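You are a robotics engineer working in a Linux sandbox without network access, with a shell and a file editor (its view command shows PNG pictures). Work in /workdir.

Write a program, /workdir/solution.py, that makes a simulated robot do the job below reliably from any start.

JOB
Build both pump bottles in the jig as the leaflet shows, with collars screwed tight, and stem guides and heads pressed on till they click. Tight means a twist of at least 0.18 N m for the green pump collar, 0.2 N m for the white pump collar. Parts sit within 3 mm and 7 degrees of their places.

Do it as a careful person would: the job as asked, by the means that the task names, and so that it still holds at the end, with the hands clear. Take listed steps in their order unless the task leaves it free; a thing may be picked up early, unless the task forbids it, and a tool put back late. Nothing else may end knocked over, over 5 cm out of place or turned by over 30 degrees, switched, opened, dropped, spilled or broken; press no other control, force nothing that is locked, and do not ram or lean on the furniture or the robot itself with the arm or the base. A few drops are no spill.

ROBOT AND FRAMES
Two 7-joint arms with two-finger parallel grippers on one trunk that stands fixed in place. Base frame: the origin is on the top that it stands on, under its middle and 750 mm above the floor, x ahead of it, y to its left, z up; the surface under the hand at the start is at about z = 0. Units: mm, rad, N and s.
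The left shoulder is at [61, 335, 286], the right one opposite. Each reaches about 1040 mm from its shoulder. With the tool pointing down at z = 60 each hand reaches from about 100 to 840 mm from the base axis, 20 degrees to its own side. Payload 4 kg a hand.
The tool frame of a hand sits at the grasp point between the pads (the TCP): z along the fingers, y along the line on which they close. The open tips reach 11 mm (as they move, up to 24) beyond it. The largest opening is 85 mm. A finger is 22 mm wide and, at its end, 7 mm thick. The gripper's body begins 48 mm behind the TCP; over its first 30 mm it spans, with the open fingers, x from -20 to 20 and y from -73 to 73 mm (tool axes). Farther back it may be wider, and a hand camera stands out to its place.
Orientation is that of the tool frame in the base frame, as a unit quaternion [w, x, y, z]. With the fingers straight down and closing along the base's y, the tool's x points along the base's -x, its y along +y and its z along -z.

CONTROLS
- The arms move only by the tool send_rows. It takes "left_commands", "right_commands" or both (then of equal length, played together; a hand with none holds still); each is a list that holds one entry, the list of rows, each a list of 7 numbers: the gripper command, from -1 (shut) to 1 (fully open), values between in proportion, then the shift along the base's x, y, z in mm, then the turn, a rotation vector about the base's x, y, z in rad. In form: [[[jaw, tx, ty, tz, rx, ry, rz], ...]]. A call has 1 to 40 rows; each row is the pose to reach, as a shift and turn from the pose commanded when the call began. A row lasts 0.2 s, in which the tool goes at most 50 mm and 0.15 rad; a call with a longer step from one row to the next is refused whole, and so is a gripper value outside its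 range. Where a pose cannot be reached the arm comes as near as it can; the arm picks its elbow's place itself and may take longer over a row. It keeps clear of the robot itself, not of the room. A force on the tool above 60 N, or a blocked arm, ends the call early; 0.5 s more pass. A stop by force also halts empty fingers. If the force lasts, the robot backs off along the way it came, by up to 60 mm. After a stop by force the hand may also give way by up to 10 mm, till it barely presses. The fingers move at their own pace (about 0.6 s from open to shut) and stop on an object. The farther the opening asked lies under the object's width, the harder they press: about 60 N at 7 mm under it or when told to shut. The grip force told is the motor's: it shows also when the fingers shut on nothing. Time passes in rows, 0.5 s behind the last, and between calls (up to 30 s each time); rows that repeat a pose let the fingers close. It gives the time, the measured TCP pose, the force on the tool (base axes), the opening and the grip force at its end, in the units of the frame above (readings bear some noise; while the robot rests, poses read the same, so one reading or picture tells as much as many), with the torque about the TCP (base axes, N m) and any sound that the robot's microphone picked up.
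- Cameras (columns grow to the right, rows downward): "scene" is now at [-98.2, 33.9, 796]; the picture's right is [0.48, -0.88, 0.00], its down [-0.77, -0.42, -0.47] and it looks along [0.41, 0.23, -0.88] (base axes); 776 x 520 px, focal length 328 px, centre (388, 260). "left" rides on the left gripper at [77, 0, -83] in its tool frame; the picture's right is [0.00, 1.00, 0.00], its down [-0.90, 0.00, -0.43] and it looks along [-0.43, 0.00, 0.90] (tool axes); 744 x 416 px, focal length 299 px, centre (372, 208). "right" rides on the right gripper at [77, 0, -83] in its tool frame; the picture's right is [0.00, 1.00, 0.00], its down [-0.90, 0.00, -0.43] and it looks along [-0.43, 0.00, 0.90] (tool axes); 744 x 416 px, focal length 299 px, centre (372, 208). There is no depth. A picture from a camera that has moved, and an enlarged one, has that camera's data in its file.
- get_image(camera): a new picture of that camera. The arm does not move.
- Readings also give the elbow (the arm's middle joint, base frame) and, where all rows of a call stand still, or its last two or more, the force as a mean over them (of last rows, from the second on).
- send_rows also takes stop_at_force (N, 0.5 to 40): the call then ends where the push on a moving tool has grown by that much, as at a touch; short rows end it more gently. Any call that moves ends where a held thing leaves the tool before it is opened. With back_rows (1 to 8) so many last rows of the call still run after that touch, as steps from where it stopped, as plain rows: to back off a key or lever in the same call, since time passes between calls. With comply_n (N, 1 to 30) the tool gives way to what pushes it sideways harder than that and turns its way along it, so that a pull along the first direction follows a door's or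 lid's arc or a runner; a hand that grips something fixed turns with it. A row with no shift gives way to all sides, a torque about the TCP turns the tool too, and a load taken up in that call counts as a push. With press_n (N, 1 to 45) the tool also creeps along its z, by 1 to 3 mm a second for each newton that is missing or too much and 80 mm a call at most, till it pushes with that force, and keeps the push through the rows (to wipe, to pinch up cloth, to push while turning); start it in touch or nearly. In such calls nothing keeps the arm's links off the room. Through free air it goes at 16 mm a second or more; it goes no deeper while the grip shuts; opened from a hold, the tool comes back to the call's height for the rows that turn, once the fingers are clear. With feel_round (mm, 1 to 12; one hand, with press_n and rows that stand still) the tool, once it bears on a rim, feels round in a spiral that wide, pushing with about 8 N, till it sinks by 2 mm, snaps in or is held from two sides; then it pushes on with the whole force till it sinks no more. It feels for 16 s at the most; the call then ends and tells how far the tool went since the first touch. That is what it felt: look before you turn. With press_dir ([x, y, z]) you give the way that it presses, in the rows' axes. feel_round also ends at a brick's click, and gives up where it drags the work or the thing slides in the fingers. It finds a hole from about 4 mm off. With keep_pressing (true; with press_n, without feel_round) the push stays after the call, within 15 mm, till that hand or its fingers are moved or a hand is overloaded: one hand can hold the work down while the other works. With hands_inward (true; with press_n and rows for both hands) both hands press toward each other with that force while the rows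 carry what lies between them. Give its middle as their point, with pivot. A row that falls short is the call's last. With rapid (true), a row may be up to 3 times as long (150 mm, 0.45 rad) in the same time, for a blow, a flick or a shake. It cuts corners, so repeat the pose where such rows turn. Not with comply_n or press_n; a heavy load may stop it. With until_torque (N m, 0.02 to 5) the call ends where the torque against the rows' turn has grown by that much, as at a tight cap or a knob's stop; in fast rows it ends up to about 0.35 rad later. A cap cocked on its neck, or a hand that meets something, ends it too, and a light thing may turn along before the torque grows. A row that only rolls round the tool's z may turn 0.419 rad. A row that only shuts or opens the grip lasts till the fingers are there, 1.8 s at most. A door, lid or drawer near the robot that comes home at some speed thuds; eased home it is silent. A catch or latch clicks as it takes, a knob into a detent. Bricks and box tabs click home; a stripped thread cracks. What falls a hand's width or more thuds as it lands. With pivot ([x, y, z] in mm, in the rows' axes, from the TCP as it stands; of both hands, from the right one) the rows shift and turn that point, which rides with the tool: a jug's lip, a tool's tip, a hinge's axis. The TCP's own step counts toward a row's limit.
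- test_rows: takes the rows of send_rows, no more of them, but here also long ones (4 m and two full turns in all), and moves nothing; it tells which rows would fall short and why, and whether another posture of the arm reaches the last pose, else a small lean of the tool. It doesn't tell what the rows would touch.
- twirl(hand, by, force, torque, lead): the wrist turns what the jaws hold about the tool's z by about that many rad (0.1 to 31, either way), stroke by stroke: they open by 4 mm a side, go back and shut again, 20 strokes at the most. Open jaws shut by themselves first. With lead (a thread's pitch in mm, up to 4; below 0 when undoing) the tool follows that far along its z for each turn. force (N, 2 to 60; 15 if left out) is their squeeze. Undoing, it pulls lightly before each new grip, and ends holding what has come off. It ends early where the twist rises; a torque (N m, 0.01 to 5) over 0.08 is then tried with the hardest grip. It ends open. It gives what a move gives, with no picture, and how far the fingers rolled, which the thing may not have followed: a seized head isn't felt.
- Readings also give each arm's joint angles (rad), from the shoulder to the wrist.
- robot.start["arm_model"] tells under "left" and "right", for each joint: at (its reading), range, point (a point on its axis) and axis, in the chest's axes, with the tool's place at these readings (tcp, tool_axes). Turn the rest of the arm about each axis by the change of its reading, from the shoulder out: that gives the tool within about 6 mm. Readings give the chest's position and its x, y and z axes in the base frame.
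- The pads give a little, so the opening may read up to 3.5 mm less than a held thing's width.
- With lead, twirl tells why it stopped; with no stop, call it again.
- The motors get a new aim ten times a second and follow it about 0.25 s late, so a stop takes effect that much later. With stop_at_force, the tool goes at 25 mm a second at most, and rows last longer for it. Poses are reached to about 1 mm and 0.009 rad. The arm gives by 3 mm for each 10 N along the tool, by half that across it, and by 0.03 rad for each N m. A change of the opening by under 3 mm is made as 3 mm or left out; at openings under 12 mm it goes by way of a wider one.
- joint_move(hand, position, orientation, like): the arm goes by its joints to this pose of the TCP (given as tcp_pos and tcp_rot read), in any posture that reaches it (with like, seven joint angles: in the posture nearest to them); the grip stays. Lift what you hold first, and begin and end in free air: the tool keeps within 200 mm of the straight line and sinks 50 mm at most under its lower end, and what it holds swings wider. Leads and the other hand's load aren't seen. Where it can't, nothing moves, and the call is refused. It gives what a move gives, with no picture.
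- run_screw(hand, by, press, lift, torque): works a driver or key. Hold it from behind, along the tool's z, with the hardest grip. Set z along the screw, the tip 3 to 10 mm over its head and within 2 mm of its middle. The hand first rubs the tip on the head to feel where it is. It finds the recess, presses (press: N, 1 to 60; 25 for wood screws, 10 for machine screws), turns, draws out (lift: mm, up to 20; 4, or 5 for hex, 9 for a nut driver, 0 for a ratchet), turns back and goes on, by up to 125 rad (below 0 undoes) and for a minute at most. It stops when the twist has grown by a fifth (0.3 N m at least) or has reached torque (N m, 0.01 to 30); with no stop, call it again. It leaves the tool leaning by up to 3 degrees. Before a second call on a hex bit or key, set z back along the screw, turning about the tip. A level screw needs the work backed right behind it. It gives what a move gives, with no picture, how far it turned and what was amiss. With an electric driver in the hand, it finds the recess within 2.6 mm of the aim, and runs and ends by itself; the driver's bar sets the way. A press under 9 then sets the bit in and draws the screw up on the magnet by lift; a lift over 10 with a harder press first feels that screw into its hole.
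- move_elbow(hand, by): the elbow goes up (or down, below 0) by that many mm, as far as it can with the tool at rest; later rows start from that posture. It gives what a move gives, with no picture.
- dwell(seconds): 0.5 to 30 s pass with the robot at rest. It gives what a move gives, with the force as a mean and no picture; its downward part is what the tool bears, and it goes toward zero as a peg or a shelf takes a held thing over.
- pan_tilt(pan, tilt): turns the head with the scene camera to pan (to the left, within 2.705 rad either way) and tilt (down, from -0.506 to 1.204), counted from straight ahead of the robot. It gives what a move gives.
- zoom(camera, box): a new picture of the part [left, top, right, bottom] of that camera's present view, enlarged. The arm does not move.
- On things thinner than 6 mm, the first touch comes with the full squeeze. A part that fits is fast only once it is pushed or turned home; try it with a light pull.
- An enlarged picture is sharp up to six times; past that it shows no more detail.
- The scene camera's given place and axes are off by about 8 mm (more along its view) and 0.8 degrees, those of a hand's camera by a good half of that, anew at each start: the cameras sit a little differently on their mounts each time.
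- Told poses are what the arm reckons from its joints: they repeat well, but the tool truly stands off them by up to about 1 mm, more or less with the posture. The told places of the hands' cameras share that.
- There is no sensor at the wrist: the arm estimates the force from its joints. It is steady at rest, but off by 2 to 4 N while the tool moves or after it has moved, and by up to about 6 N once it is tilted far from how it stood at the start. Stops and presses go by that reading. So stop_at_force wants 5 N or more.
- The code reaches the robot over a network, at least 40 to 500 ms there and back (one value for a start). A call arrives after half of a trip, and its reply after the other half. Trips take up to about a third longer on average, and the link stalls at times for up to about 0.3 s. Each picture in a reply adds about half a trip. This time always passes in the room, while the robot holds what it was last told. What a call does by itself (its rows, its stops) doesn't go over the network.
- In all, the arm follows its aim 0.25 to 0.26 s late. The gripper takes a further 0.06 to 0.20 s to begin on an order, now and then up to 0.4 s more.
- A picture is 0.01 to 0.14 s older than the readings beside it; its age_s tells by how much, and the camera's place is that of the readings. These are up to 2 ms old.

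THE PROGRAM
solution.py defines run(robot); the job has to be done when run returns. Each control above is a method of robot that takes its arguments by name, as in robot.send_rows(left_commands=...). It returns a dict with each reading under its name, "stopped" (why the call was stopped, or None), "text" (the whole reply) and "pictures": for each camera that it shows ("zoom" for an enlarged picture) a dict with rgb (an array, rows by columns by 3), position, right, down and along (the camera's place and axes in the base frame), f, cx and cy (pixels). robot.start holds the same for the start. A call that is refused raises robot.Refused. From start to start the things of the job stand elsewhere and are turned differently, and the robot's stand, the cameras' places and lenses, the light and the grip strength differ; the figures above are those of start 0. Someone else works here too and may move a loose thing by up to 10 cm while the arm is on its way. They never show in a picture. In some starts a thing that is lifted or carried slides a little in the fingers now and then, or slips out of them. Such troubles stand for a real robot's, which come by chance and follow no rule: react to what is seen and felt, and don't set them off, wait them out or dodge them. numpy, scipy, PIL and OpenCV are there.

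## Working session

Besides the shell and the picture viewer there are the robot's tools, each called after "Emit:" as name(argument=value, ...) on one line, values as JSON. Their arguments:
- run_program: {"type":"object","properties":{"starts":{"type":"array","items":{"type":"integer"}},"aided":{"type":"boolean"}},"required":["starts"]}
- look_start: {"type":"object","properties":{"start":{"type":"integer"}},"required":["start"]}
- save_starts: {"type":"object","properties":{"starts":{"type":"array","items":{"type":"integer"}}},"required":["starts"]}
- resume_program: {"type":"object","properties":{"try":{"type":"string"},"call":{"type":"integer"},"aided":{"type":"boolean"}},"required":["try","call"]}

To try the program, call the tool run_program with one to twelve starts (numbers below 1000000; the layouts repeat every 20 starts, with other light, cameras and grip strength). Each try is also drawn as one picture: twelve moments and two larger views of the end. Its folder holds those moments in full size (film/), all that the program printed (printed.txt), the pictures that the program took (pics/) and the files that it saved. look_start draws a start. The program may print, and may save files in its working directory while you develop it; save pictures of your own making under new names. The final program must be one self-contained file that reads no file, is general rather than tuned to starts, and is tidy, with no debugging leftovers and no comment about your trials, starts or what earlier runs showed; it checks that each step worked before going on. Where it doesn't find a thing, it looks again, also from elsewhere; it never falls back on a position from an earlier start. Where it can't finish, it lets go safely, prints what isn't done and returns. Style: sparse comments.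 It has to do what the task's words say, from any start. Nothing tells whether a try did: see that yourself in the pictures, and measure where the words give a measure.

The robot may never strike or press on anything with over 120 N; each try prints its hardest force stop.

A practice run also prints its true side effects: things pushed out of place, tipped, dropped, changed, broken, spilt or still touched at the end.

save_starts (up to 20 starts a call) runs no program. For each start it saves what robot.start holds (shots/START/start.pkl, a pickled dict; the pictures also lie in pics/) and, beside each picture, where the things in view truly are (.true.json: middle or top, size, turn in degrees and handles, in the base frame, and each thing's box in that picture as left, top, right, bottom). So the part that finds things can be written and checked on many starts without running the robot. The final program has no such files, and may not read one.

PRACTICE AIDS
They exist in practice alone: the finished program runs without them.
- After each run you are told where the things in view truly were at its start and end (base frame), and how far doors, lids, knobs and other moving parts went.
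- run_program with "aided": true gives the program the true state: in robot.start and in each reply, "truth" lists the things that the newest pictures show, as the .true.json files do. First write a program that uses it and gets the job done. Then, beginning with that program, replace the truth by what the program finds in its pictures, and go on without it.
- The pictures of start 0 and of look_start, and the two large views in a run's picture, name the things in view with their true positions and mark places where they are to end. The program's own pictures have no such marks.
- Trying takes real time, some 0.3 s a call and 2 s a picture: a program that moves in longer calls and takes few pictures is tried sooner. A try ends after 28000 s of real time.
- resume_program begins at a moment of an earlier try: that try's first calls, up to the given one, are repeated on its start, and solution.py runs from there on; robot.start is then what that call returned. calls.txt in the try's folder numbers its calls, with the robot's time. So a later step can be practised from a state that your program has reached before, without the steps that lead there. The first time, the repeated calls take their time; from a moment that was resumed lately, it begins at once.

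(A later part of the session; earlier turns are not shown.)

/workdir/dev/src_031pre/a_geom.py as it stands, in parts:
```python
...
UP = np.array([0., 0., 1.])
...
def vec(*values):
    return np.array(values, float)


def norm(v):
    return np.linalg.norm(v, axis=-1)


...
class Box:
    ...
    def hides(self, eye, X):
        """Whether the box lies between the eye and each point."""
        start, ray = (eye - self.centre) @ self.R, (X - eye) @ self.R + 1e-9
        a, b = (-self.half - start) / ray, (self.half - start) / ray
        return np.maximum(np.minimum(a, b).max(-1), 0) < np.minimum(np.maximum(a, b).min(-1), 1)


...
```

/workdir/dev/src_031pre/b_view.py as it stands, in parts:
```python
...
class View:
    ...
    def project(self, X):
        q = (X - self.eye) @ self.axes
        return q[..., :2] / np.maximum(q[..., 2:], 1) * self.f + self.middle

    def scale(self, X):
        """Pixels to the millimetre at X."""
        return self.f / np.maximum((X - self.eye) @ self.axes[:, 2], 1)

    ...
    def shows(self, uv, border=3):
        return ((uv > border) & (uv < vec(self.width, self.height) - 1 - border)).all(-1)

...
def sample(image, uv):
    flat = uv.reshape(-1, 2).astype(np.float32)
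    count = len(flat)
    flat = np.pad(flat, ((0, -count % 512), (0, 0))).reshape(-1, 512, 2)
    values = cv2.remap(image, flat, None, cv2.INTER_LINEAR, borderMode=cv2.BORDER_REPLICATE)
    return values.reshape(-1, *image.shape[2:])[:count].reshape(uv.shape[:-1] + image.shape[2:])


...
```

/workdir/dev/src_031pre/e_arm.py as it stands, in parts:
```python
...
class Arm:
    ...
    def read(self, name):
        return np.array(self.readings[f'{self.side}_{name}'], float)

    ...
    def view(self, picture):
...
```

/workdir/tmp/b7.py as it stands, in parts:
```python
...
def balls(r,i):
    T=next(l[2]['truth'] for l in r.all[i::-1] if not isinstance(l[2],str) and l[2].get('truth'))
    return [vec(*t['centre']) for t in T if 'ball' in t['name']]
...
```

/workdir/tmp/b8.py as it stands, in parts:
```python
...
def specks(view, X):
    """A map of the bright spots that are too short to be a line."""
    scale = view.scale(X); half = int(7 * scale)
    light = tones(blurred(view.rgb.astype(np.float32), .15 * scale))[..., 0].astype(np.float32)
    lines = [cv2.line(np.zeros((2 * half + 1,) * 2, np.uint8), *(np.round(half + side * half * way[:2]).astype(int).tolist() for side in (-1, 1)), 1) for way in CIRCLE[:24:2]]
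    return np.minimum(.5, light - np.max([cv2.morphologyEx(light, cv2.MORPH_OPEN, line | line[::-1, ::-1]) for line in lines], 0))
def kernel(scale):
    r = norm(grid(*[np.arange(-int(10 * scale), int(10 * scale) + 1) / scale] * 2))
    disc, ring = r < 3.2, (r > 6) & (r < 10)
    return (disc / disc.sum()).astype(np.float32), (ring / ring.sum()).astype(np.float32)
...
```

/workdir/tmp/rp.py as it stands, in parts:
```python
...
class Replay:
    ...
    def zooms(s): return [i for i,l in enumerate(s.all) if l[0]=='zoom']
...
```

```bash
cd /workdir && python3 - <<'E'
from tmp.p1 import *
import inspect
print(open('tmp/p1.py').read())
E
cat > tmp/b10.py <<'E'
from tmp.b8 import *
def meas(v,X):
    m=specks(v,X); kd,kr=kernel(v.scale(X)); uv=v.project(X)[None]
    return float(sample(cv2.filter2D(m,-1,kd-2*kr),uv)[0])
A={}
for d in sorted(glob.glob('runs/03[01]_*')):
    r=Replay(d); txt=open(d+'/out.txt').read()
    for m in re.finditer(r'\[(\d+) \d+s\] (take ball \w+ cost \S+ slant \S+ \S+|ball) \[(.*?)\].* ([\d.]+)\n',txt):
        k=int(m[1]); X=vec(*map(float,m[3].split()))+4.4*UP; close=m[2]!='ball'
        V=[r.view(z) for z in [z for z in r.zooms() if z<k][-2 if close else -4:]]
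        V=[v for v in V if v.shows(v.project(X),10) and not any(s.hides(v.eye,X) for s in v.screens)]
        if len(V)<2: continue
        if '031' in d: real=any(norm(b-X)<5 for z in [v.index for v in V] for b in balls(r,z))
        elif float(m[4])>.4: real=True
        else: continue
        A.setdefault((close,abs(X[2]-17.5)<.5,real),[]).append((np.mean([meas(v,X) for v in V]),float(m[4])))
for k in sorted(A):
    a=np.array(A[k]); print('close,pedestal,real',k,len(a),np.sort(a[:,0])[:8] if k[2] else np.sort(a[:,0])[::-1][:8],'old',np.sort(a[:,1])[:5] if k[2] else np.sort(a[:,1])[::-1][:5])
E
export OMP_NUM_THREADS=2; time python3 -m tmp.b10
```

```text
import re
def sub(f,a,b,n=1):
    s=open(f).read(); assert s.count(a)>=1,(f,a); assert n==0 or s.count(a)==n,(f,a,s.count(a)); open(f,'w').write(s.replace(a,b))
def between(f,a,b,new):
    s=open(f).read(); i=s.index(a); j=s.index(b,i) if b else len(s); open(f,'w').write(s[:i]+new+s[j:])

close,pedestal,real (False, np.True_, False) 47 [0.05 0.04 0.04 0.04 0.04 0.04 0.04 0.04] old [0.18 0.17 0.16 0.16 0.16]
close,pedestal,real (False, np.True_, True) 58 [0.01 0.01 0.02 0.03 0.03 0.03 0.03 0.09] old [0.41 0.41 0.41 0.42 0.43]
close,pedestal,real (True, np.False_, False) 18 [0.21 0.2  0.06 0.05 0.03 0.02 0.01 0.  ] old [1.   1.   1.   1.   0.94]
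close,pedestal,real (True, np.False_, True) 2 [0.27 0.42] old [1. 1.]
close,pedestal,real (True, np.True_, False) 1 [0.06] old [0.2]
close,pedestal,real (True, np.True_, True) 46 [0.05 0.05 0.19 0.19 0.2  0.2  0.21 0.22] old [0.44 0.5  0.5  0.54 0.56]
real	0m41.204s
user	0m38.645s
sys	0m2.532s
```

```bash
cd /workdir && wc -l src/*.py && cat src/a_geom.py src/b_view.py
```

```text
   215 src/a_geom.py
   165 src/b_view.py
   157 src/c_parts.py
   316 src/d_fit.py
   264 src/e_arm.py
   250 src/f_plan.py
   302 src/g_room.py
   556 src/h_job.py
    35 src/spy.py
  2260 total
"""Builds both pump bottles in the jig, following the leaflet."""
import copy
from contextlib import suppress
from dataclasses import dataclass
from itertools import islice

import cv2
import numpy as np
from scipy import ndimage
from scipy.optimize import least_squares
from scipy.spatial.distance import cdist
from scipy.spatial.transform import Rotation

UP = np.array([0., 0., 1.])


class Trouble(Exception):
    """A step did not go as planned."""


# ---------------------------------------------------------------- geometry

def vec(*values):
    return np.array(values, float)


def norm(v):
    return np.linalg.norm(v, axis=-1)


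def unit(v):
    return v / np.maximum(norm(v), 1e-9)[..., None]


def heading(angle):
    return np.stack([np.cos(angle), np.sin(angle), 0 * np.asarray(angle)], -1)


def turn(rotvec):
    rotvec = np.asarray(rotvec, float)
    return Rotation.from_rotvec(rotvec.reshape(-1, 3)).as_matrix().reshape(rotvec.shape + (3,))


def about(axis, angle):
    return turn(np.asarray(angle, float)[..., None] * np.eye(3)[axis])


def rotvec(R):
    return Rotation.from_matrix(R).as_rotvec()


def swing(a, b):
    """The smallest turn that takes direction a to direction b."""
    cross = np.cross(a, b)
    return turn(unit(cross + 1e-7 * vec(1, 0, 0)) * np.arctan2(norm(cross), (a * b).sum(-1))[..., None])


def lean(axis):
    return np.arccos(np.clip(axis[..., 2], -1, 1))


def wrap(angle):
    return (angle + np.pi) % (2 * np.pi) - np.pi


def grid(*axes):
    return np.stack(np.meshgrid(*axes, indexing='ij'), -1).astype(float)


def apply(R, v):
    return (R @ v[..., None])[..., 0]


def cheapest(cost, count):
    """Indices of the lowest costs; 99 and more means impossible."""
    order = np.argsort(cost, axis=None)[:count]
    return np.unravel_index(order[cost.flat[order] < 99], cost.shape)


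def outside(q):
    return norm(np.maximum(q, 0)) + np.minimum(q.max(-1), 0)


class Box:
    def __init__(self, centre, R, half):
        self.centre, self.R, self.half = centre, R, vec(*half)
        self.size = norm(self.half)

    def distance(self, X):
        return outside(abs((X - self.centre) @ self.R) - self.half)

    def hides(self, eye, X):
        """Whether the box lies between the eye and each point."""
        start, ray = (eye - self.centre) @ self.R, (X - eye) @ self.R + 1e-9
        a, b = (-self.half - start) / ray, (self.half - start) / ray
        return np.maximum(np.minimum(a, b).max(-1), 0) < np.minimum(np.maximum(a, b).min(-1), 1)


class Rod:
    """A cylinder from a to b, grown all round by pad."""

    def __init__(self, a, b, radius, pad=0.):
        self.centre, self.axis, self.half = (a + b) / 2, unit(b - a), norm(b - a) / 2
        self.radius, self.pad = radius, pad
        self.size = np.hypot(self.half, radius) + pad

    def distance(self, X):
        d = X - self.centre
        along = d @ self.axis
        across = np.sqrt(np.maximum((d * d).sum(-1) - along ** 2, 0))
        return outside(np.stack([across - self.radius, abs(along) - self.half], -1)) - self.pad


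def ball(centre, radius):
    return Rod(centre, centre + UP / 1000, 0, radius)


def block(low, high):
    low, high = vec(*low), vec(*high)
    return Box((low + high) / 2, np.eye(3), (high - low) / 2)


def clearance(X, radii, solids, cap=25.):
    """Least distance of each set of spheres (..., n, 3) from the solids."""
    flat, r = X.reshape(-1, 3), np.broadcast_to(radii, X.shape[:-1]).ravel()
    least = np.full(len(flat), cap)
    square = (flat * flat).sum(1)
    for s in solids:
        near = np.flatnonzero(square - 2 * flat @ s.centre + s.centre @ s.centre < (s.size + r + cap) ** 2)
        least[near] = np.minimum(least[near], s.distance(flat[near]) - r[near])
    return least.reshape(X.shape[:-1]).min(-1)


def tightness(room):
    """The cost of passing so near to something; the margins may be used up where there is no other way."""
    return np.maximum(14 - room, 0) / 8 + np.maximum(-room, 0) + 99 * (room < -5)


# ---------------------------------------------------------------- the arms' shape and reach

UPPER_ARM, FOREARM, HAND = 420.8, 314.4, 309.5
SHOULDER = {'left': vec(60, 330, 285.8), 'right': vec(60, -330, 285.8)}
JOINT_SIGNS = {'left': vec(-1, 1, 1, 1, 1, 1, 1), 'right': vec(1, 1, -1, 1, -1, 1, -1)}
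PAD_HALF = 11.


def tip_reach(gap):
    return np.sqrt(57.15 ** 2 - (gap / 2 - 5.85) ** 2) - 32.85


def finger_points(gap):
    face = [(2.5, 0), (7.5, .2), (10, 2)] + [(x, back) for x in (4, PAD_HALF) for back in (8, 18, 28)]
    return np.array([(i * x, j * (gap / 2 + y), tip_reach(gap) - back) for x, back in face
                     for y in ((0, 7, 14) if back > 7 else (0, 3.5, 7)) for i in (-1, 1) for j in (-1, 1)])


def hand_spheres(gap):
    """Centres in the tool frame and radii, margins included."""
    link, knuckle = vec(gap / 2 + 19, tip_reach(gap) - 48), vec(48 + gap / 12, -66 - gap / 5)
    paired = [(0, *link, 20), (0, *(link + knuckle) / 2, 21), (0, *knuckle, 23), (0, 12, -68, 25), (58, 22, -145, 31)]
    single = [(0, 0, -105, 44), (0, 0, -145, 44), (-41, 0, -92, 27), (-41, 0, -112, 27), (77, 0, -94, 30)]
    single += [(0, 0, -z, 50) for z in (190, 230, 270, HAND)]
    rows = np.array(single + paired + [(x, -y, z, r) for x, y, z, r in paired])
    return rows[:, :3], rows[:, 3]


def arm_spheres(side, elbow, wrist):
    upper = [SHOULDER[side] + f * (elbow - SHOULDER[side]) for f in (.4, .6, .8, 1)]
    lower = [elbow + f * (wrist - elbow) for f in (.25, .5, .75)]
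    return np.stack(upper + lower, -2), vec(55, 55, 60, 68, 58, 50, 50)


def forward(side, u):
    """Tool place, tool axes, elbow and wrist for joint angles u."""
    upper = about(2, u[..., 0]) @ about(1, u[..., 1])
    lower = upper @ about(2, u[..., 2]) @ about(1, u[..., 3])
    R = lower @ about(2, u[..., 4]) @ about(1, u[..., 5]) @ about(2, u[..., 6] - np.pi)
    elbow = SHOULDER[side] + UPPER_ARM * upper[..., 2]
    wrist = elbow + FOREARM * lower[..., 2]
    return wrist + HAND * R[..., 2], R, elbow, wrist


def inverse(side, p, R, swivel):
    """Joint angles with the elbow swung to the left by swivel, and the margin to the arm's limits in mm."""
    w = p - HAND * R[..., 2] - SHOULDER[side]
    d = norm(w)
    along = (d * d + UPPER_ARM ** 2 - FOREARM ** 2) / (2 * d)
    out = np.sqrt(np.maximum(UPPER_ARM ** 2 - along ** 2, 1))
    left = unit(np.cross(UP, w))
    e = along[..., None] * unit(w) + out[..., None] * (np.cos(swivel) * np.cross(unit(w), left) + np.sin(swivel) * left)
    back = np.where((unit(e[..., :2]) * unit(w[..., :2])).sum(-1) < -.3, -1, 1)
    u1, u2 = np.arctan2(back * e[..., 1], back * e[..., 0]), back * lean(unit(e))
    upper = about(2, u1) @ about(1, u2)
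    f = unit(apply(upper.swapaxes(-1, -2), w - e))
    u3, u4 = np.arctan2(f[..., 1], f[..., 0]), lean(f)
    M = (upper @ about(2, u3) @ about(1, u4)).swapaxes(-1, -2) @ R @ about(2, np.pi)
    flip = np.where(abs(np.arctan2(M[..., 1, 2], M[..., 0, 2])) > 2.2, -1, 1)
    u5, u6 = np.arctan2(flip * M[..., 1, 2], flip * M[..., 0, 2]), flip * lean(M[..., 2])
    u7 = np.arctan2(flip * M[..., 2, 1], -flip * M[..., 2, 0])
    u = np.stack([u1, u2, u3, u4, u5, u6, u7], -1)
    joints = (vec(2.6, 2.1, 2.6, 9, 2.6, 1.95, 2.9) - abs(u)).min(-1)
    return u, np.minimum.reduce([d - 246, 730 - d, 100 * joints, 100 * (abs(u6) - .2)])


def awkwardness(u):
    """Grows where the arm winds itself up or leans back over its shoulder."""
    return np.maximum(abs(u[..., [0, 2, 4]]) - vec(1.4, .9, 1.3), 0).sum(-1) + 2 * np.maximum(-u[..., 1], 0)


def finger_boxes(p, R, gap):
    """What the fingers hide from their own camera."""
    tip = tip_reach(gap)
    blocks = [((gap / 2 + 3.5, tip - 20), (PAD_HALF + .4, 3.9, 20.4)), ((gap / 2 + 10, tip - 28), (PAD_HALF, 5, 22)),
              ((gap / 2 + 22, tip - 55), (17, 22, 22))]
    return [Box(p + R @ vec(0, side * y, z), R, half) for (y, z), half in blocks for side in (-1, 1)]


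# ---------------------------------------------------------------- pictures

class View:
    """A picture with its camera's corrected place and axes."""

    def __init__(self, picture, cast=np.zeros(3)):
        self.rgb = np.asarray(picture['rgb'])
        self.height, self.width = self.rgb.shape[:2]
        self.f = picture['f']
        self.middle = vec(picture['cx'] - .5, picture['cy'] - .5)
        axes = np.stack([picture['right'], picture['down'], picture['along']], 1)
        self.told = vec(*picture['position']), Rotation.from_matrix(axes).as_matrix()
        self.eye, self.axes = self.told
        self.cast, self.hand, self.screens = cast, None, []

    def correct(self, correction):
        place, axes = self.told
        self.eye, self.axes = place + axes @ correction[:3], axes @ turn(correction[3:] / 100)

    def project(self, X):
        q = (X - self.eye) @ self.axes
        return q[..., :2] / np.maximum(q[..., 2:], 1) * self.f + self.middle

    def scale(self, X):
        """Pixels to the millimetre at X."""
        return self.f / np.maximum((X - self.eye) @ self.axes[:, 2], 1)

    def rays(self, uv):
        return np.concatenate([(uv - self.middle) / self.f, np.ones(uv.shape[:-1] + (1,))], -1) @ self.axes.T

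    def on_plane(self, uv, z):
        ray = self.rays(uv)
        return self.eye + ray * ((z - self.eye[2]) / ray[..., 2:])

    def shows(self, uv, border=3):
        return ((uv > border) & (uv < vec(self.width, self.height) - 1 - border)).all(-1)

    def rectified(self, X):
        return sample(self.rgb, self.project(X)).astype(np.float32)


def sample(image, uv):
    flat = uv.reshape(-1, 2).astype(np.float32)
    count = len(flat)
    flat = np.pad(flat, ((0, -count % 512), (0, 0))).reshape(-1, 512, 2)
    values = cv2.remap(image, flat, None, cv2.INTER_LINEAR, borderMode=cv2.BORDER_REPLICATE)
    return values.reshape(-1, *image.shape[2:])[:count].reshape(uv.shape[:-1] + image.shape[2:])


def tones(rgb):
    """Log brightness, redness and blueness."""
    r, g, b = np.moveaxis(np.log(rgb.astype(np.float32) + 8), -1, 0)
    return np.stack([(r + g + b) / 3, r - g, b - g], -1)


def strongest(values, offsets):
    """Where each row of values peaks, between the samples, and how high; the ends do not count."""
    rows, index = np.arange(len(values)), values[:, 1:-1].argmax(1) + 1
    a, b, c = (values[rows, index + k] for k in (-1, 0, 1))
    place = index + np.clip(.5 * (a - c) / np.minimum(a - 2 * b + c, -1e-9), -1, 1)
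    return np.interp(place, np.arange(len(offsets)), offsets), b * (b >= np.maximum(a, c))


def bright_edge(view, X, toward, reach):
    """Pixels near the points X where the picture turns brighter toward the given side, and which points have one."""
    offsets = np.linspace(-reach, reach, 61)
    bright = view.rectified(X[:, None] + toward[:, None] * offsets[:, None]).sum(-1)
    shift, strength = strongest(ndimage.gaussian_filter1d(bright, 3, axis=1, order=1, mode='nearest'), offsets)
    uv = view.project(X + toward * shift[:, None])
    return uv, view.shows(uv) & (strength > .5 * np.median(strength))


# ---------------------------------------------------------------- the jig and the room round it

JIG_TOP, RING_RADIUS, SOCKET_SPACING = 32., 40., 94.


def find_rings(view, centre, reach, step):
    """Rough centres of the blue and the orange ring, or None."""
    span = np.arange(-reach, reach, step)
    X = grid(centre[0] + span, centre[1] + span, [JIG_TOP])[:, :, 0]
    rgb = view.rectified(X)
    blue = (rgb[..., 2] - rgb[..., 0]) / (rgb.sum(-1) + 30) * view.shows(view.project(X))
    radius = norm(grid(*[np.arange(-(48 // step), 48 // step + 1) * step] * 2))
    band, round_it = (abs(radius - 36.5) < 3), (abs(radius - 44) < 2.5) | (abs(radius - 29.5) < 2)
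    kernel = (band / band.sum() - round_it / round_it.sum()).astype(np.float32)
    response = cv2.filter2D(blue.astype(np.float32), -1, kernel)

    def peaks(r):
        at = np.argwhere((r == ndimage.maximum_filter(r, 7)) & (r > .025))
        return [(r[i, j], X[i, j]) for i, j in at]
    pairs = [(min(a, b), A, B) for a, A in peaks(response) for b, B in peaks(-response)
             if abs(norm(A - B) - SOCKET_SPACING) < 13]
    return np.array(max(pairs, key=lambda pair: pair[0])[1:]) if pairs else None


def ring_edge(view, centre):
    """Pixels on the outer edge of a coloured ring."""
    rays = heading(np.linspace(0, 2 * np.pi, 90, endpoint=False))
    uv, found = bright_edge(view, centre + RING_RADIUS * rays, rays, 5.)
    return uv[found]


def pad_misfit(view, gap):
    """Finds two sharp edges on each fingertip; returns a function that tells how far off the camera sees them."""
    p, R = view.hand
    rows = [(side * (gap / 2 + 1.35), z, side, 0) for side in (-1, 1) for z in np.linspace(8, 34, 12)]
    rows += [(side * (gap / 2 + y), 37.4, 0, 1) for side in (-1, 1) for y in np.linspace(2.7, 5.7, 10)]
    X = p + np.array([(PAD_HALF, y, tip_reach(gap) - z) for y, z, _, _ in rows]) @ R.T
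    toward = np.array([(0, y, z) for _, _, y, z in rows]) @ R.T
    uv, found = bright_edge(view, X, toward, 2.5)

    def misfit(correction):
        view.correct(correction)
        return 8 * ((view.eye - X) * unit(np.cross(view.rays(uv), np.cross(toward, R[:, 0])))).sum(1)[found]
    return misfit


def fit_rings(views, edges, rough, correction=None, more=lambda correction: []):
    """Socket centres from the rings' edges; without a correction given, the camera's is fitted too."""
    blue, orange = rough

    def sockets(x):
        return vec(x[0], x[1], JIG_TOP) + np.outer([.5, -.5], SOCKET_SPACING * heading(x[2]))

    def misfit(x):
        parts = [[4 * (x[3] - RING_RADIUS)]]
        if correction is None:
            parts += [x[4:] / vec(8, 8, 12, 1, 1, 1), more(x[4:])]
        for view, rings in zip(views, edges):
            view.correct(x[4:] if correction is None else correction)
            parts += [norm(view.on_plane(uv, JIG_TOP) - c) - x[3] for uv, c in zip(rings, sockets(x))]
        return np.concatenate(parts)
    x = np.r_[(blue + orange)[:2] / 2, np.arctan2(*(blue - orange)[1::-1]), RING_RADIUS, np.zeros(6 * (correction is None))]
    for scale in (2., .5):
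        x = least_squares(misfit, x, loss='soft_l1', f_scale=scale).x
    return sockets(x), x[4:], np.median(abs(misfit(x)))


def best_border(view, score, origins, directions, length):
    """Of the given lines on the table, the one across which score rises most (toward the line's left)."""
    along = np.linspace(*length, 60)[:, None]
    best = -np.inf, None, None
    for direction in directions:
        left = np.cross(UP, direction)
        line = origins[:, None, None] + (along * direction)[:, None] + vec(-11, -5, 5, 11)[:, None] * left
        values = score(tones(view.rectified(line)))
        rise = np.maximum(values[..., 2:].min(-1) - values[..., :2].max(-1), 0).mean(1)
        rise = ndimage.gaussian_filter1d(rise, 1.5)
        best = max(best, (rise.max(), origins[rise.argmax()], left), key=lambda b: b[0])
    return best


def room_borders(view, jig):
    """The foot lines of the wall and of the leaflet, each as a point and the way into it."""
    def not_wood(t):
        return 1 - np.clip((t[..., 1] - t[..., 2] - .3) / .2, 0, 1)
    foot = vec(jig[0], jig[1], 0)
    wall = best_border(view, not_wood, foot + np.outer(np.arange(250, 600, 2), [0, 1, 0]),
                       heading(np.radians(np.arange(-4, 5))), (100, 480))
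    leaflet = best_border(view, lambda t: not_wood(t) * (t[..., 0] > 4.2), foot + np.outer(np.arange(150, 450, 2), [1, 0, 0]),
                          heading(np.radians(np.arange(-110, -69, 2))), (-90, 230))
    return wall, leaflet
```

```bash
cd /workdir && cat src/c_parts.py src/d_fit.py
```

```text
# ---------------------------------------------------------------- the parts

CIRCLE = heading(np.linspace(0, 2 * np.pi, 48, endpoint=False))


def lathe(*profile):
    """Points of a convex solid of revolution, from pairs of height and radius."""
    return np.concatenate([r * CIRCLE + z * UP for z, r in profile])


@dataclass
class Hold:
    """Where the fingers go on a part; heights count from the end that is away from the hand."""
    width: float
    levels: tuple       # how far down the fingers may come, the best first
    top: float          # how far up the part has that width
    slants: tuple       # of the hand against the part's axis


@dataclass(eq=False)
class Kind:
    """A shape in its own frame: the origin at its foot, z along its axis, x along a spout."""
    name: str
    pieces: list        # convex, for its outline
    rods: list          # from, to and radius, for keeping clear of it
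    hold: Hold          # from the top, for putting it in
    entry: float        # its foot's height over the table where it may first touch the pump,
    rest: float         # where it is put down
    seat: float         # and where it ends
    heel: Hold = None   # from the foot, for turning it over
    mouth: float = 0.   # the radii of its openings, at the top and at the foot
    cavity: float = 0.
    poses: tuple = ()   # which way is up when it has fallen over

    def __post_init__(self):
        self.height, self.width = max(piece[:, 2].max() for piece in self.pieces), self.hold and self.hold.width


SPOUT = np.array([(x, side * y, z) for x, y, low, high in ((8, 8.3, 18.5, 21), (17, 5.3, 18, 21.5), (36.8, 2.5, 17.2, 20))
                  for side in (-1, 1) for z in (low, high)])
SPHERE = [(4.4 - 4.4 * np.cos(a), 4.4 * np.sin(a)) for a in np.linspace(.2, np.pi - .2, 9)]
SQUARE, ANY = (0, .2), (0, .25, .5, .8, 1.08, 1.32, 1.57)
SIDE = vec(1, 0, 0)

BOTTLE = Kind('bottle', [lathe((0, 26), (3, 29), (88, 29), (95, 26.5), (100, 21), (104, 12)), lathe((104, 12), (122, 12))],
              [(0, 94, 29), (94, 103, 24), (103, 122, 12)], Hold(24, (106.5, 110), 122, ANY[:5]), 36, 8, 8,
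              heel=Hold(58, (55, 70), 119, ANY), mouth=12, poses=(SIDE,))
CHAMBER = Kind('chamber', [lathe((0, 3), (57, 3)), lathe((57, 4.2), (62.5, 4.2)), lathe((62.5, 4.2), (72, 9.8), (126, 9.8)),
                           lathe((113, 12), (116, 12))], [(0, 62, 4), (62, 126, 9.8), (113, 116, 12)],
               Hold(19.6, (117.5,), 126, ANY[:5]), 70, 17, 17,
               heel=Hold(19.6, (28, 20), 54, ANY), mouth=8.2, poses=(vec(1, 0, .04),))
BALL = Kind('ball', [lathe(*SPHERE)], [(0, 8.8, 4.4)], Hold(8.8, (2,), 8.8, (0, .3, .6)), 146, 84.6, 84.6)
SPRING = Kind('spring', [lathe((.5, 6.8), (29.5, 6.8))], [(0, 30, 6.8)], Hold(13.6, (15, 18, 12, 8.5), 30, ANY), 146, 90, 90,
              poses=(SIDE,))
PISTON = Kind('piston', [lathe((0, 4), (45, 4)), lathe((6, 7.8), (16.5, 7.8)), lathe((45, 3.2), (54, 3.2))],
              [(0, 54, 4), (6, 16.5, 7.8)], Hold(8, (31.5, 35, 26, 20), 45, ANY), 145, 114, 114,
              heel=Hold(15.6, (32, 36), 48, ANY), mouth=2, poses=(vec(1, 0, -.12),))
COLLAR = Kind('collar', [lathe((0, 14.65), (17, 14.65), (18.5, 13.5))], [(0, 18.5, 14.6)],
              Hold(29.1, (6, 9.5), 17, SQUARE), 146, 121, 114.5,
              heel=Hold(29.1, (10.5,), 18.5, ANY), mouth=10.3, cavity=13, poses=(SIDE, -UP))
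GUIDE = Kind('guide', [lathe((0, 11.8), (11, 11.8), (12, 10.9))], [(0, 12, 11.8)], Hold(23.6, (4, 6), 11.5, SQUARE), 171, 135, 134,
             heel=Hold(23.6, (6,), 12, ANY), mouth=4.4, cavity=10, poses=(SIDE, -UP))
HEAD = Kind('head', [lathe((0, 5.4), (8.5, 5.4)), lathe((8.5, 10.8), (18, 10.8)), lathe((18.4, 12.2), (21, 11.1), (22, 6)),
                     SPOUT[:8], SPOUT[4:]], [(0, 8.5, 5.4), (8.5, 22, 12)], Hold(24, (11, 14.5), 21, SQUARE), 171, 166, 159.5,
            heel=Hold(10.8, (15,), 22, ANY), cavity=3.1, poses=(vec(-.26, .95, .16), vec(-.26, -.95, .16), -UP))
SOCKET = Kind('socket', [lathe((0, RING_RADIUS))], [], None, 0, JIG_TOP, JIG_TOP)
ORDER = BOTTLE, CHAMBER, BALL, SPRING, PISTON, COLLAR, GUIDE, HEAD
RACK_TOP, CHAMBER_BARE, NECK, MOUTH = 128., 113., 130., 143.
BOARD_TOP, BALL_FOOT, HEAD_FOOT, CHAMBER_FOOT = 6., 13.1, 12., 15.


class Part:
    """A part, or a guess at one; its outline counts only from the height bare upward."""

    def __init__(self, kind, colour, foot=np.zeros(3), R=np.eye(3), bare=0.):
        self.kind, self.colour, self.foot, self.R, self.bare = kind, colour, foot, R, bare
        self.score = 0.

    def __str__(self):
        return f'{self.colour} {self.kind.name}' if self.colour in ('blue', 'brown', 'green', 'white') else self.kind.name

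    def at(self, height):
        return self.foot + height * self.R[:, 2]

    def middle(self):
        return self.at((self.kind.height + self.bare) / 2)

    def points(self):
        P = np.concatenate(self.kind.pieces)
        return self.foot + P[P[:, 2] >= self.bare] @ self.R.T

    def lowest(self):
        return self.foot[2] + (np.concatenate(self.kind.pieces) @ self.R[2]).min()

    def solids(self):
        rods = [Rod(self.at(low), self.at(high), r) for low, high, r in self.kind.rods]
        if self.kind is HEAD:
            rods.append(Rod(self.at(19), self.at(18) + 37 * self.R[:, 0], 4.5))
        return rods

    def spheres(self):
        rows = [(*self.at(h), r + 2) for low, high, r in self.kind.rods for h in np.linspace(low + r / 2, high, 2 + int((high - low) / 25))]
        rows = np.array(rows + [(*self.at(19) + 28 * self.R[:, 0], 11)] * (self.kind is HEAD))
        return rows[:, :3], rows[:, 3]

    def carried(self, p, R):
        """A copy, taken from the frame at p with axes R into the outer one."""
        return Part(self.kind, self.colour, p + R @ self.foot, R @ self.R)

    def flipped(self):
        return Part(self.kind, self.colour, self.at(self.kind.height), self.R @ about(0, np.pi))

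    def settlings(self):
        """The turns that would bring it to each of the attitudes in which it rests on a level."""
        roll = np.eye(3) if self.kind is HEAD else about(2, np.arctan2(self.R[2, 1], self.R[2, 0]))
        return rotvec(swing(unit(np.array([UP, *self.kind.poses])) @ (self.R @ roll).T, UP))

    def screens(self):
        """Boxes that stand for it where it hides something."""
        boxes = [Box(self.at((low + high) / 2), self.R, (.9 * r, .9 * r, (high - low) / 2)) for low, high, r in self.kind.rods]
        return boxes + ([Box(self.at(19) + 23 * self.R[:, 0], self.R, (14, 6, 3))] if self.kind is HEAD else [])

    def outline(self, view, screens=()):
        """Points on its visible outline, their pixels, outward normals, and which of them rim an opening."""
        clouds = [self.foot + piece @ self.R.T for piece in self.kind.pieces]
        above = (view.eye - self.foot) @ self.R[:, 2]
        if self.kind.mouth and above > self.kind.height + 30:
            clouds.append(self.at(self.kind.height) + self.kind.mouth * CIRCLE @ self.R.T)
        elif self.kind.cavity and above < -30:
            clouds.append(self.foot + self.kind.cavity * CIRCLE @ self.R.T)
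        hulls = []
        for X in clouds:
            uv = view.project(X)
            order = cv2.convexHull(uv.astype(np.float32), returnPoints=False)[:, 0]
            order = np.r_[order, order[0]]
            step = np.diff(uv[order], axis=0)
            hulls.append((X[order], uv[order], unit(step[:, ::-1] * vec(1, -1)), np.r_[0, np.cumsum(norm(step))]))
        scale, rows = view.scale(self.middle()), []
        spacing = scale * (1 + (self.kind.height - self.bare) / 50)
        for k, (X, uv, normals, run) in enumerate(hulls):
            at = np.arange(spacing / 2, run[-1], spacing)
            edge = np.searchsorted(run, at) - 1
            share = ((at - run[edge]) / np.diff(run)[edge])[:, None]
            points = X[edge] + share * (X[edge + 1] - X[edge])
            pixels, inner = view.project(points), k == len(self.kind.pieces)
            keep = (points - self.foot) @ self.R[:, 2] >= self.bare - .1
            for j, (_, corners, outward, _) in enumerate(hulls[:len(self.kind.pieces)]):
                if j != k and not inner:
                    keep &= (pixels @ outward.T - (corners[:-1] * outward).sum(1)).max(1) > .4 * scale
            rows.append((points[keep], pixels[keep], normals[edge][keep], np.full(keep.sum(), inner)))
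        X, uv, n, inner = (np.concatenate(column) for column in zip(*rows))
        keep = view.shows(uv, 1.5 * scale)
        beside = X + .7 * n @ view.axes[:, :2].T
        for screen in (*view.screens, *screens):
            if norm(np.cross(screen.centre - view.eye, unit(self.middle() - view.eye))) < screen.size + self.kind.height / 2 + 30:
                keep &= ~screen.hides(view.eye, beside)
        return X[keep], uv[keep], n[keep], inner[keep]
# ---------------------------------------------------------------- matching parts to pictures

def ramp(values, zero, one):
    return np.clip((values - zero) / (one - zero), 0, 1)


def blurred(image, sigma):
    return cv2.GaussianBlur(image, (0, 0), max(sigma, .6))


def closed(image, reach):
    return cv2.morphologyEx(image, cv2.MORPH_CLOSE, np.ones((2 * int(reach) + 1,) * 2, np.uint8))


def develop(view, X):
    """Adds a view's tones, and maps of how well each pixel suits each colour of part near X."""
    scale = min(view.scale(X), 30)
    view.tones = (tones(blurred(view.rgb.astype(np.float32), .1 * scale)) - view.cast).astype(np.float32)
    bright, red, blue = np.moveaxis(blurred(view.tones, .4 * scale), -1, 0)
    warm = red - blue
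    green = ramp(-red - blue, .03, .11) * ramp(warm, .1, -.1)
    board = warm[(warm > -.36) & (warm < -.17) & (green < .1)]
    board = np.median(board) if board.size > warm.size / 20 else -.27
    light = view.tones[..., 0]
    ripple = blurred(abs(light - cv2.medianBlur(np.uint8(light * 40), 2 * int(1.5 * scale + .5) + 1) / np.float32(40)), 1.2 * scale)

    def paler(zero, one):
        return ramp(warm, board + zero, board + one) * ramp(warm, .35, .15) * (1 - green)
    pale = paler(.04, .1)
    white = np.maximum(pale, closed(pale, 7 * scale) * paler(.02, .06))
    steel = closed(paler(-.03, .03), 1.8 * scale) * ramp(ripple, .016, .032)
    wood = np.median(bright[warm > .4]) if (warm > .4).any() else 0
    view.maps = {'green': green, 'white': white, 'cream': pale, 'steel': steel, 'blue': ramp(warm, -.3, -.42),
                 'brown': ramp(warm, -.1, .1) * ramp(bright - wood, .1, .4), 'not wood': ramp(warm, .35, .05)}
    return view


def find_edges(view, part, uv, normals, inner, reach, fine):
    """How far outward of each outline pixel the picture's edge lies (mm), and how plain it is (0 to 1)."""
    scale = view.scale(part.middle())
    blur = max(.8 / scale, reach / 7) if fine else max(reach / 5, 1 / scale)
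    step = blur / 1.5
    offsets = np.arange(-round(reach / step) - 3, round(reach / step) + 4) * step
    line = uv[:, None] + normals[:, None] * scale * offsets[:, None]
    slope = 3.8 * ndimage.gaussian_filter1d(sample(view.tones if fine else view.maps[part.colour], line), 1.5, 1, 1, mode='nearest')
    response = np.tanh(norm(slope * vec(1, 3, 3)) / .6) if fine else -slope * ~inner[:, None]
    shift, _ = strongest(response * np.exp(-.7 * (offsets / reach) ** 2), offsets)
    at = np.clip(np.round((shift - offsets[0]) / step).astype(int), 0, len(offsets) - 1)
    return shift, ramp(response[np.arange(len(uv)), at], .1, .6)


def moved(part, change):
    """A copy shifted by change[:3] and turned about its middle by change[3:]."""
    new, R, middle = copy.copy(part), turn(change[3:]), part.middle()
    new.foot, new.R = middle + change[:3] + R @ (part.foot - middle), R @ part.R
    return new


def difference(part, other):
    """The change that takes other to part; a roll about a round part's axis does not count."""
    R = part.R @ other.R.T if part.kind is HEAD else swing(other.R[:, 2], part.R[:, 2])
    return np.r_[part.middle() - other.middle(), rotvec(R)]


def leeway(shift, tilt, roll=None, axes=np.eye(3)):
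    """The stiffness that holds a fit near a guess which may be off by these spreads along and about the axes."""
    spread = np.r_[np.broadcast_to(shift, 3), np.broadcast_to(tilt, 2), roll or np.max(tilt)]
    frame = np.kron(np.eye(2), axes)
    return frame @ np.diag(spread ** -2.) @ frame.T


FREE = leeway(30, 2.)
COARSE, FINE = (6, 6, 4, 4, 3, 2.5, 2), (1.5, 1.2, 1, .8, .8)


def fit(guess, views, screens=(), stiffness=FREE, coarse=COARSE, fine=FINE):
    """Moves a guess till its outline lies on the edges in the views."""
    part = guess
    if guess.kind is SPRING and coarse:
        coarse, fine = (*coarse, 2, 2, 2), ()
    if guess.kind is BOTTLE:
        coarse, fine = (), (*(1.5 * reach for reach in coarse), *fine)
    for k, reach in enumerate((*coarse, *fine)):
        A, b = stiffness + leeway(2 * reach, .1 * reach), -stiffness @ difference(part, guess)
        for view in views:
            X, uv, normals, inner = part.outline(view, screens)
            if len(X) < 5:
                continue
            shift, weight = find_edges(view, part, uv, normals, inner, reach, k >= len(coarse))
            weight = weight / (1 + (2 * shift / reach) ** 2) * (8 / reach) ** 2 / 10
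            across = np.c_[normals, -(normals * (uv - view.middle)).sum(1) / view.f] @ view.axes.T
            J = np.c_[across, np.cross(X - part.middle(), across)]
            A, b = A + (J.T * weight) @ J, b + J.T @ (weight * shift)
        part = moved(part, np.linalg.solve(A, b))
        if part.kind is not HEAD:
            part.R = swing(guess.R[:, 2], part.R[:, 2]) @ guess.R
    return part


def edge_scores(parts, views, screens, changes):
    """For many small changes of the parts' poses at once, how well their outlines lie on edges (0 to 1)."""
    total, count = 0, 1e-9
    for view in views:
        scale = view.scale(parts[0].middle())
        smooth = blurred(view.tones, .2 * scale)
        for part in parts:
            X, _, normals, _ = part.outline(view, screens)
            if len(X):
                uv = view.project(part.middle() + changes[:, None, :3] + (X - part.middle()) @ turn(changes[:, 3:]).swapaxes(1, 2))
                step = normals * max(.4 * scale, 1)
                contrast = norm((sample(smooth, uv + step) - sample(smooth, uv - step)) * vec(1, 3, 3))
                total, count = total + np.tanh(contrast / .3).sum(1), count + len(X)
    return total / count + np.zeros(len(changes))


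def level_shift(parts, views, screens, reach, doubt=.001):
    """The level shift that lays the parts' outlines best on edges, and how well they lie there."""
    shift = np.zeros(6)
    for span in (np.arange(-reach, reach + .1, .4), np.linspace(-.4, .4, 9)):
        changes = shift + grid(span, span, *[[0]] * 4).reshape(-1, 6)
        scores = edge_scores(parts, views, screens, changes)
        shift = changes[np.argmax(scores - doubt * norm(changes) ** 2)]
    return shift[:3], scores.max()


def relocated(part, views, screens):
    """Where a part in a pump is seen to be, and how well its outline lies there."""
    ways = np.zeros((1, 6))
    if part.kind is HEAD:
        ways = np.outer(np.arange(-8, 9), vec(0, 0, 0, 0, 0, .04))
    span = np.arange(-3, 3.1, .5)
    changes = (grid(span, span, np.arange(-3, 6.1, 1.), *[[0]] * 3).reshape(-1, 1, 6) + ways).reshape(-1, 6)
    scores = edge_scores([part], views, screens, changes)
    best = changes[np.argmax(scores - .006 * norm(changes))]
    return fit(moved(part, best), views, screens, leeway(1, .02, .05), ()), scores.max()


def glint(kind, view, axis):
    """How bright a chamber's dark floor is where a ball or a spring would cover it, against the wall round it."""
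    def rings(*radii):
        return view.rectified(vec(*axis, SPRING.seat) + np.multiply.outer(radii, CIRCLE)).mean()
    return (rings(3.2, 3.6, 4) if kind is BALL else rings(5.7, 6.1, 6.5, 6.9, 7.3)) / rings(9, 9.5)


def in_hand(expected, view):
    """Where a held part is; it can only have slid or turned along the pads."""
    if expected.kind is SPRING:     # its coils give edges wherever it is
        return expected
    R = view.hand[1]
    x, z, pitch = grid(np.arange(-3, 3.1, .5), np.arange(-8, 8.1, .5), np.arange(-10, 11) * .03 * (expected.kind is not BALL)).reshape(-1, 3).T
    changes = np.c_[np.outer(x, R[:, 0]) + np.outer(z, R[:, 2]), np.outer(pitch, R[:, 1])]
    scores = edge_scores([expected], [view], (), changes)
    best = np.argmax(scores - .012 * abs(x) - .008 * abs(z) - .25 * abs(pitch))
    slid = scores[best] > scores[(abs(x) < 1.1) & (abs(z) < 1.1) & (abs(pitch) < .04)].max() + .08
    guess = moved(expected, changes[best] * slid)
    part = fit(guess, [view], (), leeway(vec(1, .4, 1.5) if slid else vec(.3, .3, .3), vec(.004, .04 if slid else .006), .02, R), (), (1.5, 1, .8, .8))
    note('   in hand', slid, np.r_[x[best], z[best], pitch[best]], round(scores[best], 2), difference(part, expected) @ np.kron(np.eye(2), R))  #dbg
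    return part


def support(part, views, screens=()):
    """For each view, how well the part's colour fills its outline and ends there, and how many points tell."""
    scores, counts = [], []
    for view in views:
        X, uv, normals, inner = part.outline(view, screens)
        uv, out = uv[~inner], normals[~inner] * view.scale(part.middle())
        values = sample(view.maps[part.colour], uv[:, None] + out[:, None] * vec(-2.5, -1.2, 1.3, 2.5)[:, None]) if len(uv) else np.zeros((1, 4))
        scores.append(np.maximum(values[:, :2].mean(1) - values[:, 2:].mean(1), 0).mean())
        counts.append(len(uv))
    return vec(*scores), vec(*counts)


def sharpness(part, views, screens=()):
    """For each view, the share of the outline that lies on an edge."""
    shares = []
    for view in views:
        X, uv, normals, inner = part.outline(view, screens)
        shift, weight = find_edges(view, part, uv, normals, inner, 1.5, True) if len(uv) else (np.zeros(1), np.zeros(1))
        shares.append((weight * ramp(abs(shift), 1, .4)).mean())
    return vec(*shares)


def sparkle(view, X):
    """How much brighter than round it the picture gets within a ball's breadth of each point."""
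    uv, scale = view.project(X)[..., None, :], view.scale(X)[..., None, None]
    disc = np.concatenate([radius * CIRCLE[::step] for radius, step in ((.6, 12), (1.4, 6), (2.1, 4), (2.8, 3))])
    within, round_it = (sample(view.tones[..., 0], uv + scale * offsets[:, :2]) for offsets in (disc, 6.8 * CIRCLE[::3]))
    return within.max(-1) - np.sort(round_it, -1)[..., -4]


def rating(part, views, screens=()):
    """From 0 to 1, how well the views bear a part out."""
    scores, counts = support(part, views, screens)
    if part.kind is BALL:
        scores = ramp(vec(*[sparkle(view, part.middle()) for view in views]), .05, .55)
    elif part.kind is BOTTLE:
        X = part.middle() + .6 * (part.points() - part.middle())
        scores = ramp(vec(*[sample(view.maps[part.colour], view.project(X)).mean() for view in views]), 0, .3)
        scores = scores * sharpness(part, views, screens)
    elif part.kind is not SPRING:
        scores = np.sqrt(scores * sharpness(part, views, screens))
    weights = ramp(counts / max(counts.max(), 1 if part.kind is BALL else 30), .15, .6)
    return scores @ weights / max(weights.sum(), min(len(views), 2))


# ---------------------------------------------------------------- searching a space for parts

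VOXEL = 2.


def hull(views, colour, X):
    """How far the views agree that each point has the colour."""
    values = []
    for view in views:
        uv = view.project(X)
        values.append(np.where(view.shows(uv), sample(view.maps[colour], uv), np.float32(2)))
    values = np.sort(values, 0)
    return np.where(values[1] < 2, (values[0] + values[1]) / 2, 0)


def attitudes(kind, steepest):
    rings = [(0, 1), (.4, 6), (.8, 12), (1.2, 16), (1.57, 16), (2.2, 8), (3.1, 1)]
    axes = np.array([heading(2 * np.pi * k / count) * np.sin(slant) + UP * np.cos(slant)
                     for slant, count in rings if slant <= steepest for k in range(count)])
    rolls = about(2, ALL_ROUND if kind is HEAD else [0])
    return (swing(UP, axes)[:, None] @ rolls).reshape(-1, 3, 3)


def toppled(kind):
    """The attitudes in which a part lies when it has fallen over."""
    return (about(2, np.arange(32) * np.pi / 16)[:, None] @ swing(unit(np.array(kind.poses)), UP)).reshape(-1, 3, 3)


def stencil(model):
    """Points in a part and points just round it, from its middle, and their weights."""
    X = model.middle() + np.random.default_rng(0).uniform(-1, 1, (60000, 3)) * max(model.kind.height - model.bare, 64) * .65
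    X, hollow = X[X[:, 2] > model.bare], model.kind.mouth * (model.kind is COLLAR)
    depth = clearance(X[:, None], 0, model.solids())
    within, round_it = X[(depth < -.5) & (norm(X[:, :2]) > hollow)][:40], X[(depth > 2.5) & (depth < 5.5)][:60]
    return np.r_[within, round_it] - model.middle(), np.r_[np.ones(len(within)) / len(within), -np.ones(len(round_it)) / len(round_it)]


def candidates(model, volume, low, turns, count):
    """The poses at which a part's shape best suits a volume of its colour, well apart from each other."""
    points, weights = stencil(model)
    border = int(norm(points).max() / VOXEL) + 2
    padded = np.pad(volume, border).astype(np.float32)
    strides = np.array(padded.strides) // padded.itemsize
    places = 2 * np.argwhere(ndimage.maximum_filter(volume, 11 if model.kind is COLLAR else 3)[::2, ::2, ::2] > .45)
    if not len(places):
        return
    at = (places + border) @ strides
    scores = np.array([padded.ravel()[at[:, None] + np.round(points @ R.T / VOXEL).astype(int) @ strides] @ weights for R in turns])
    for _ in range(count):
        k, i = np.unravel_index(scores.argmax(), scores.shape)
        if scores[k, i] < .15:
            return
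        yield Part(model.kind, model.colour, low + VOXEL * places[i] - turns[k] @ model.middle(), turns[k], model.bare)
        pointer = turns[:, :, 0 if model.kind is HEAD else 2]
        alike = pointer @ pointer[k] > (-2 if model.kind is SPRING else .5)
        scores[np.ix_(alike, norm(places - places[i]) * VOXEL < max(13, model.kind.width * .8))] = 0


def at_rest(part, views, screens):
    """The poses near a fitted part's in which it would stand or lie exactly on a level."""
    levels = vec(0, BOARD_TOP, JIG_TOP, *{HEAD: [HEAD_FOOT], CHAMBER: [CHAMBER_FOOT]}.get(part.kind, []))
    for settling in part.settlings():
        if norm(settling) < .6:
            guess = fit(moved(part, np.r_[0, 0, 0, settling]), views, screens, leeway(3, .002, .3), coarse=(2,))
            for rise in levels - guess.lowest():
                if abs(rise) < (8 if part.kind is BOTTLE else 5):
                    yield fit(moved(guess, vec(0, 0, rise, 0, 0, 0)), views, screens, leeway(vec(3, 3, .02), .001, .3), coarse=(2,))


def refined(part, views, screens):
    """A closer fit of a part whose height and tilt are known fairly well."""
    exact = norm(part.settlings()).min() < .01
    stiffness = leeway(vec(4, 4, .02 if exact else 1), .001 if exact else .06, .15)
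    if part.kind is SPRING:
        return fit(part, views, screens, stiffness)
    return fit(moved(part, np.r_[level_shift([part], views, screens, 5)[0], 0, 0, 0]), views, screens, stiffness, ())


def overlap(part, other):
    return clearance(np.array([part.at(h) for h in np.linspace(part.bare, part.kind.height, 7)[1:-1]]), 0, other.solids()) < 2


def search(wanted, views, low, high, solids, screens, tumbled):
    """Yields what might be the wanted parts (models at the origin) in a box of space, each with a score."""
    X = grid(*[np.arange(a, b, VOXEL) for a, b in zip(low, high)]).astype(np.float32)
    volumes = {}
    for model in {str(model): model for model in wanted}.values():
        if model.colour not in volumes:
            volume = volumes[model.colour] = hull(views, model.colour, X)
            volume[volume > 0] *= clearance(X[volume > 0][:, None], 0, solids, 4) > 1.5
        kind, volume, whole = model.kind, volumes[model.colour], Part(model.kind, model.colour)
        guesses = [*candidates(model, volume, low, attitudes(kind, 0), 6)]
        if tumbled or kind in (SPRING, PISTON):
            guesses += candidates(whole, volume, low, attitudes(kind, 3.2 if tumbled else 1.6), 8)
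        elif kind in (COLLAR, GUIDE, HEAD):
            guesses += [moved(guess, np.r_[0, 0, 0, .4 * way]) for guess in guesses[:2] for way in CIRCLE[::8]]
        lying = [fit(guess, views, screens, leeway(30, .01, 2.)) for guess in candidates(whole, volume, low, toppled(kind), 6 * tumbled)]
        free = [fit(guess, views, screens) for guess in guesses + lying]
        for part in free + [pose for part in free + lying for pose in at_rest(part, views, screens)]:
            part.score = rating(part, views, screens) - (part in free) * (.07 + .1 * (norm(part.settlings()).min() < .15))
            yield part


def ball_scores(views, X, screens):
    """How plainly each point sparkles in the two views that show it least."""
    values = []
    for view in views:
        shown = view.shows(view.project(X), 12) & ~np.any([screen.hides(view.eye, X) for screen in (*view.screens, *screens)], 0)
        values.append(np.where(shown, sparkle(view, X), 9))
    values = np.sort(values, 0)
    return np.where(values[1] < 9, np.minimum((values[0] + values[1]) / 2, 2 * values[0] + .1), 0)
```

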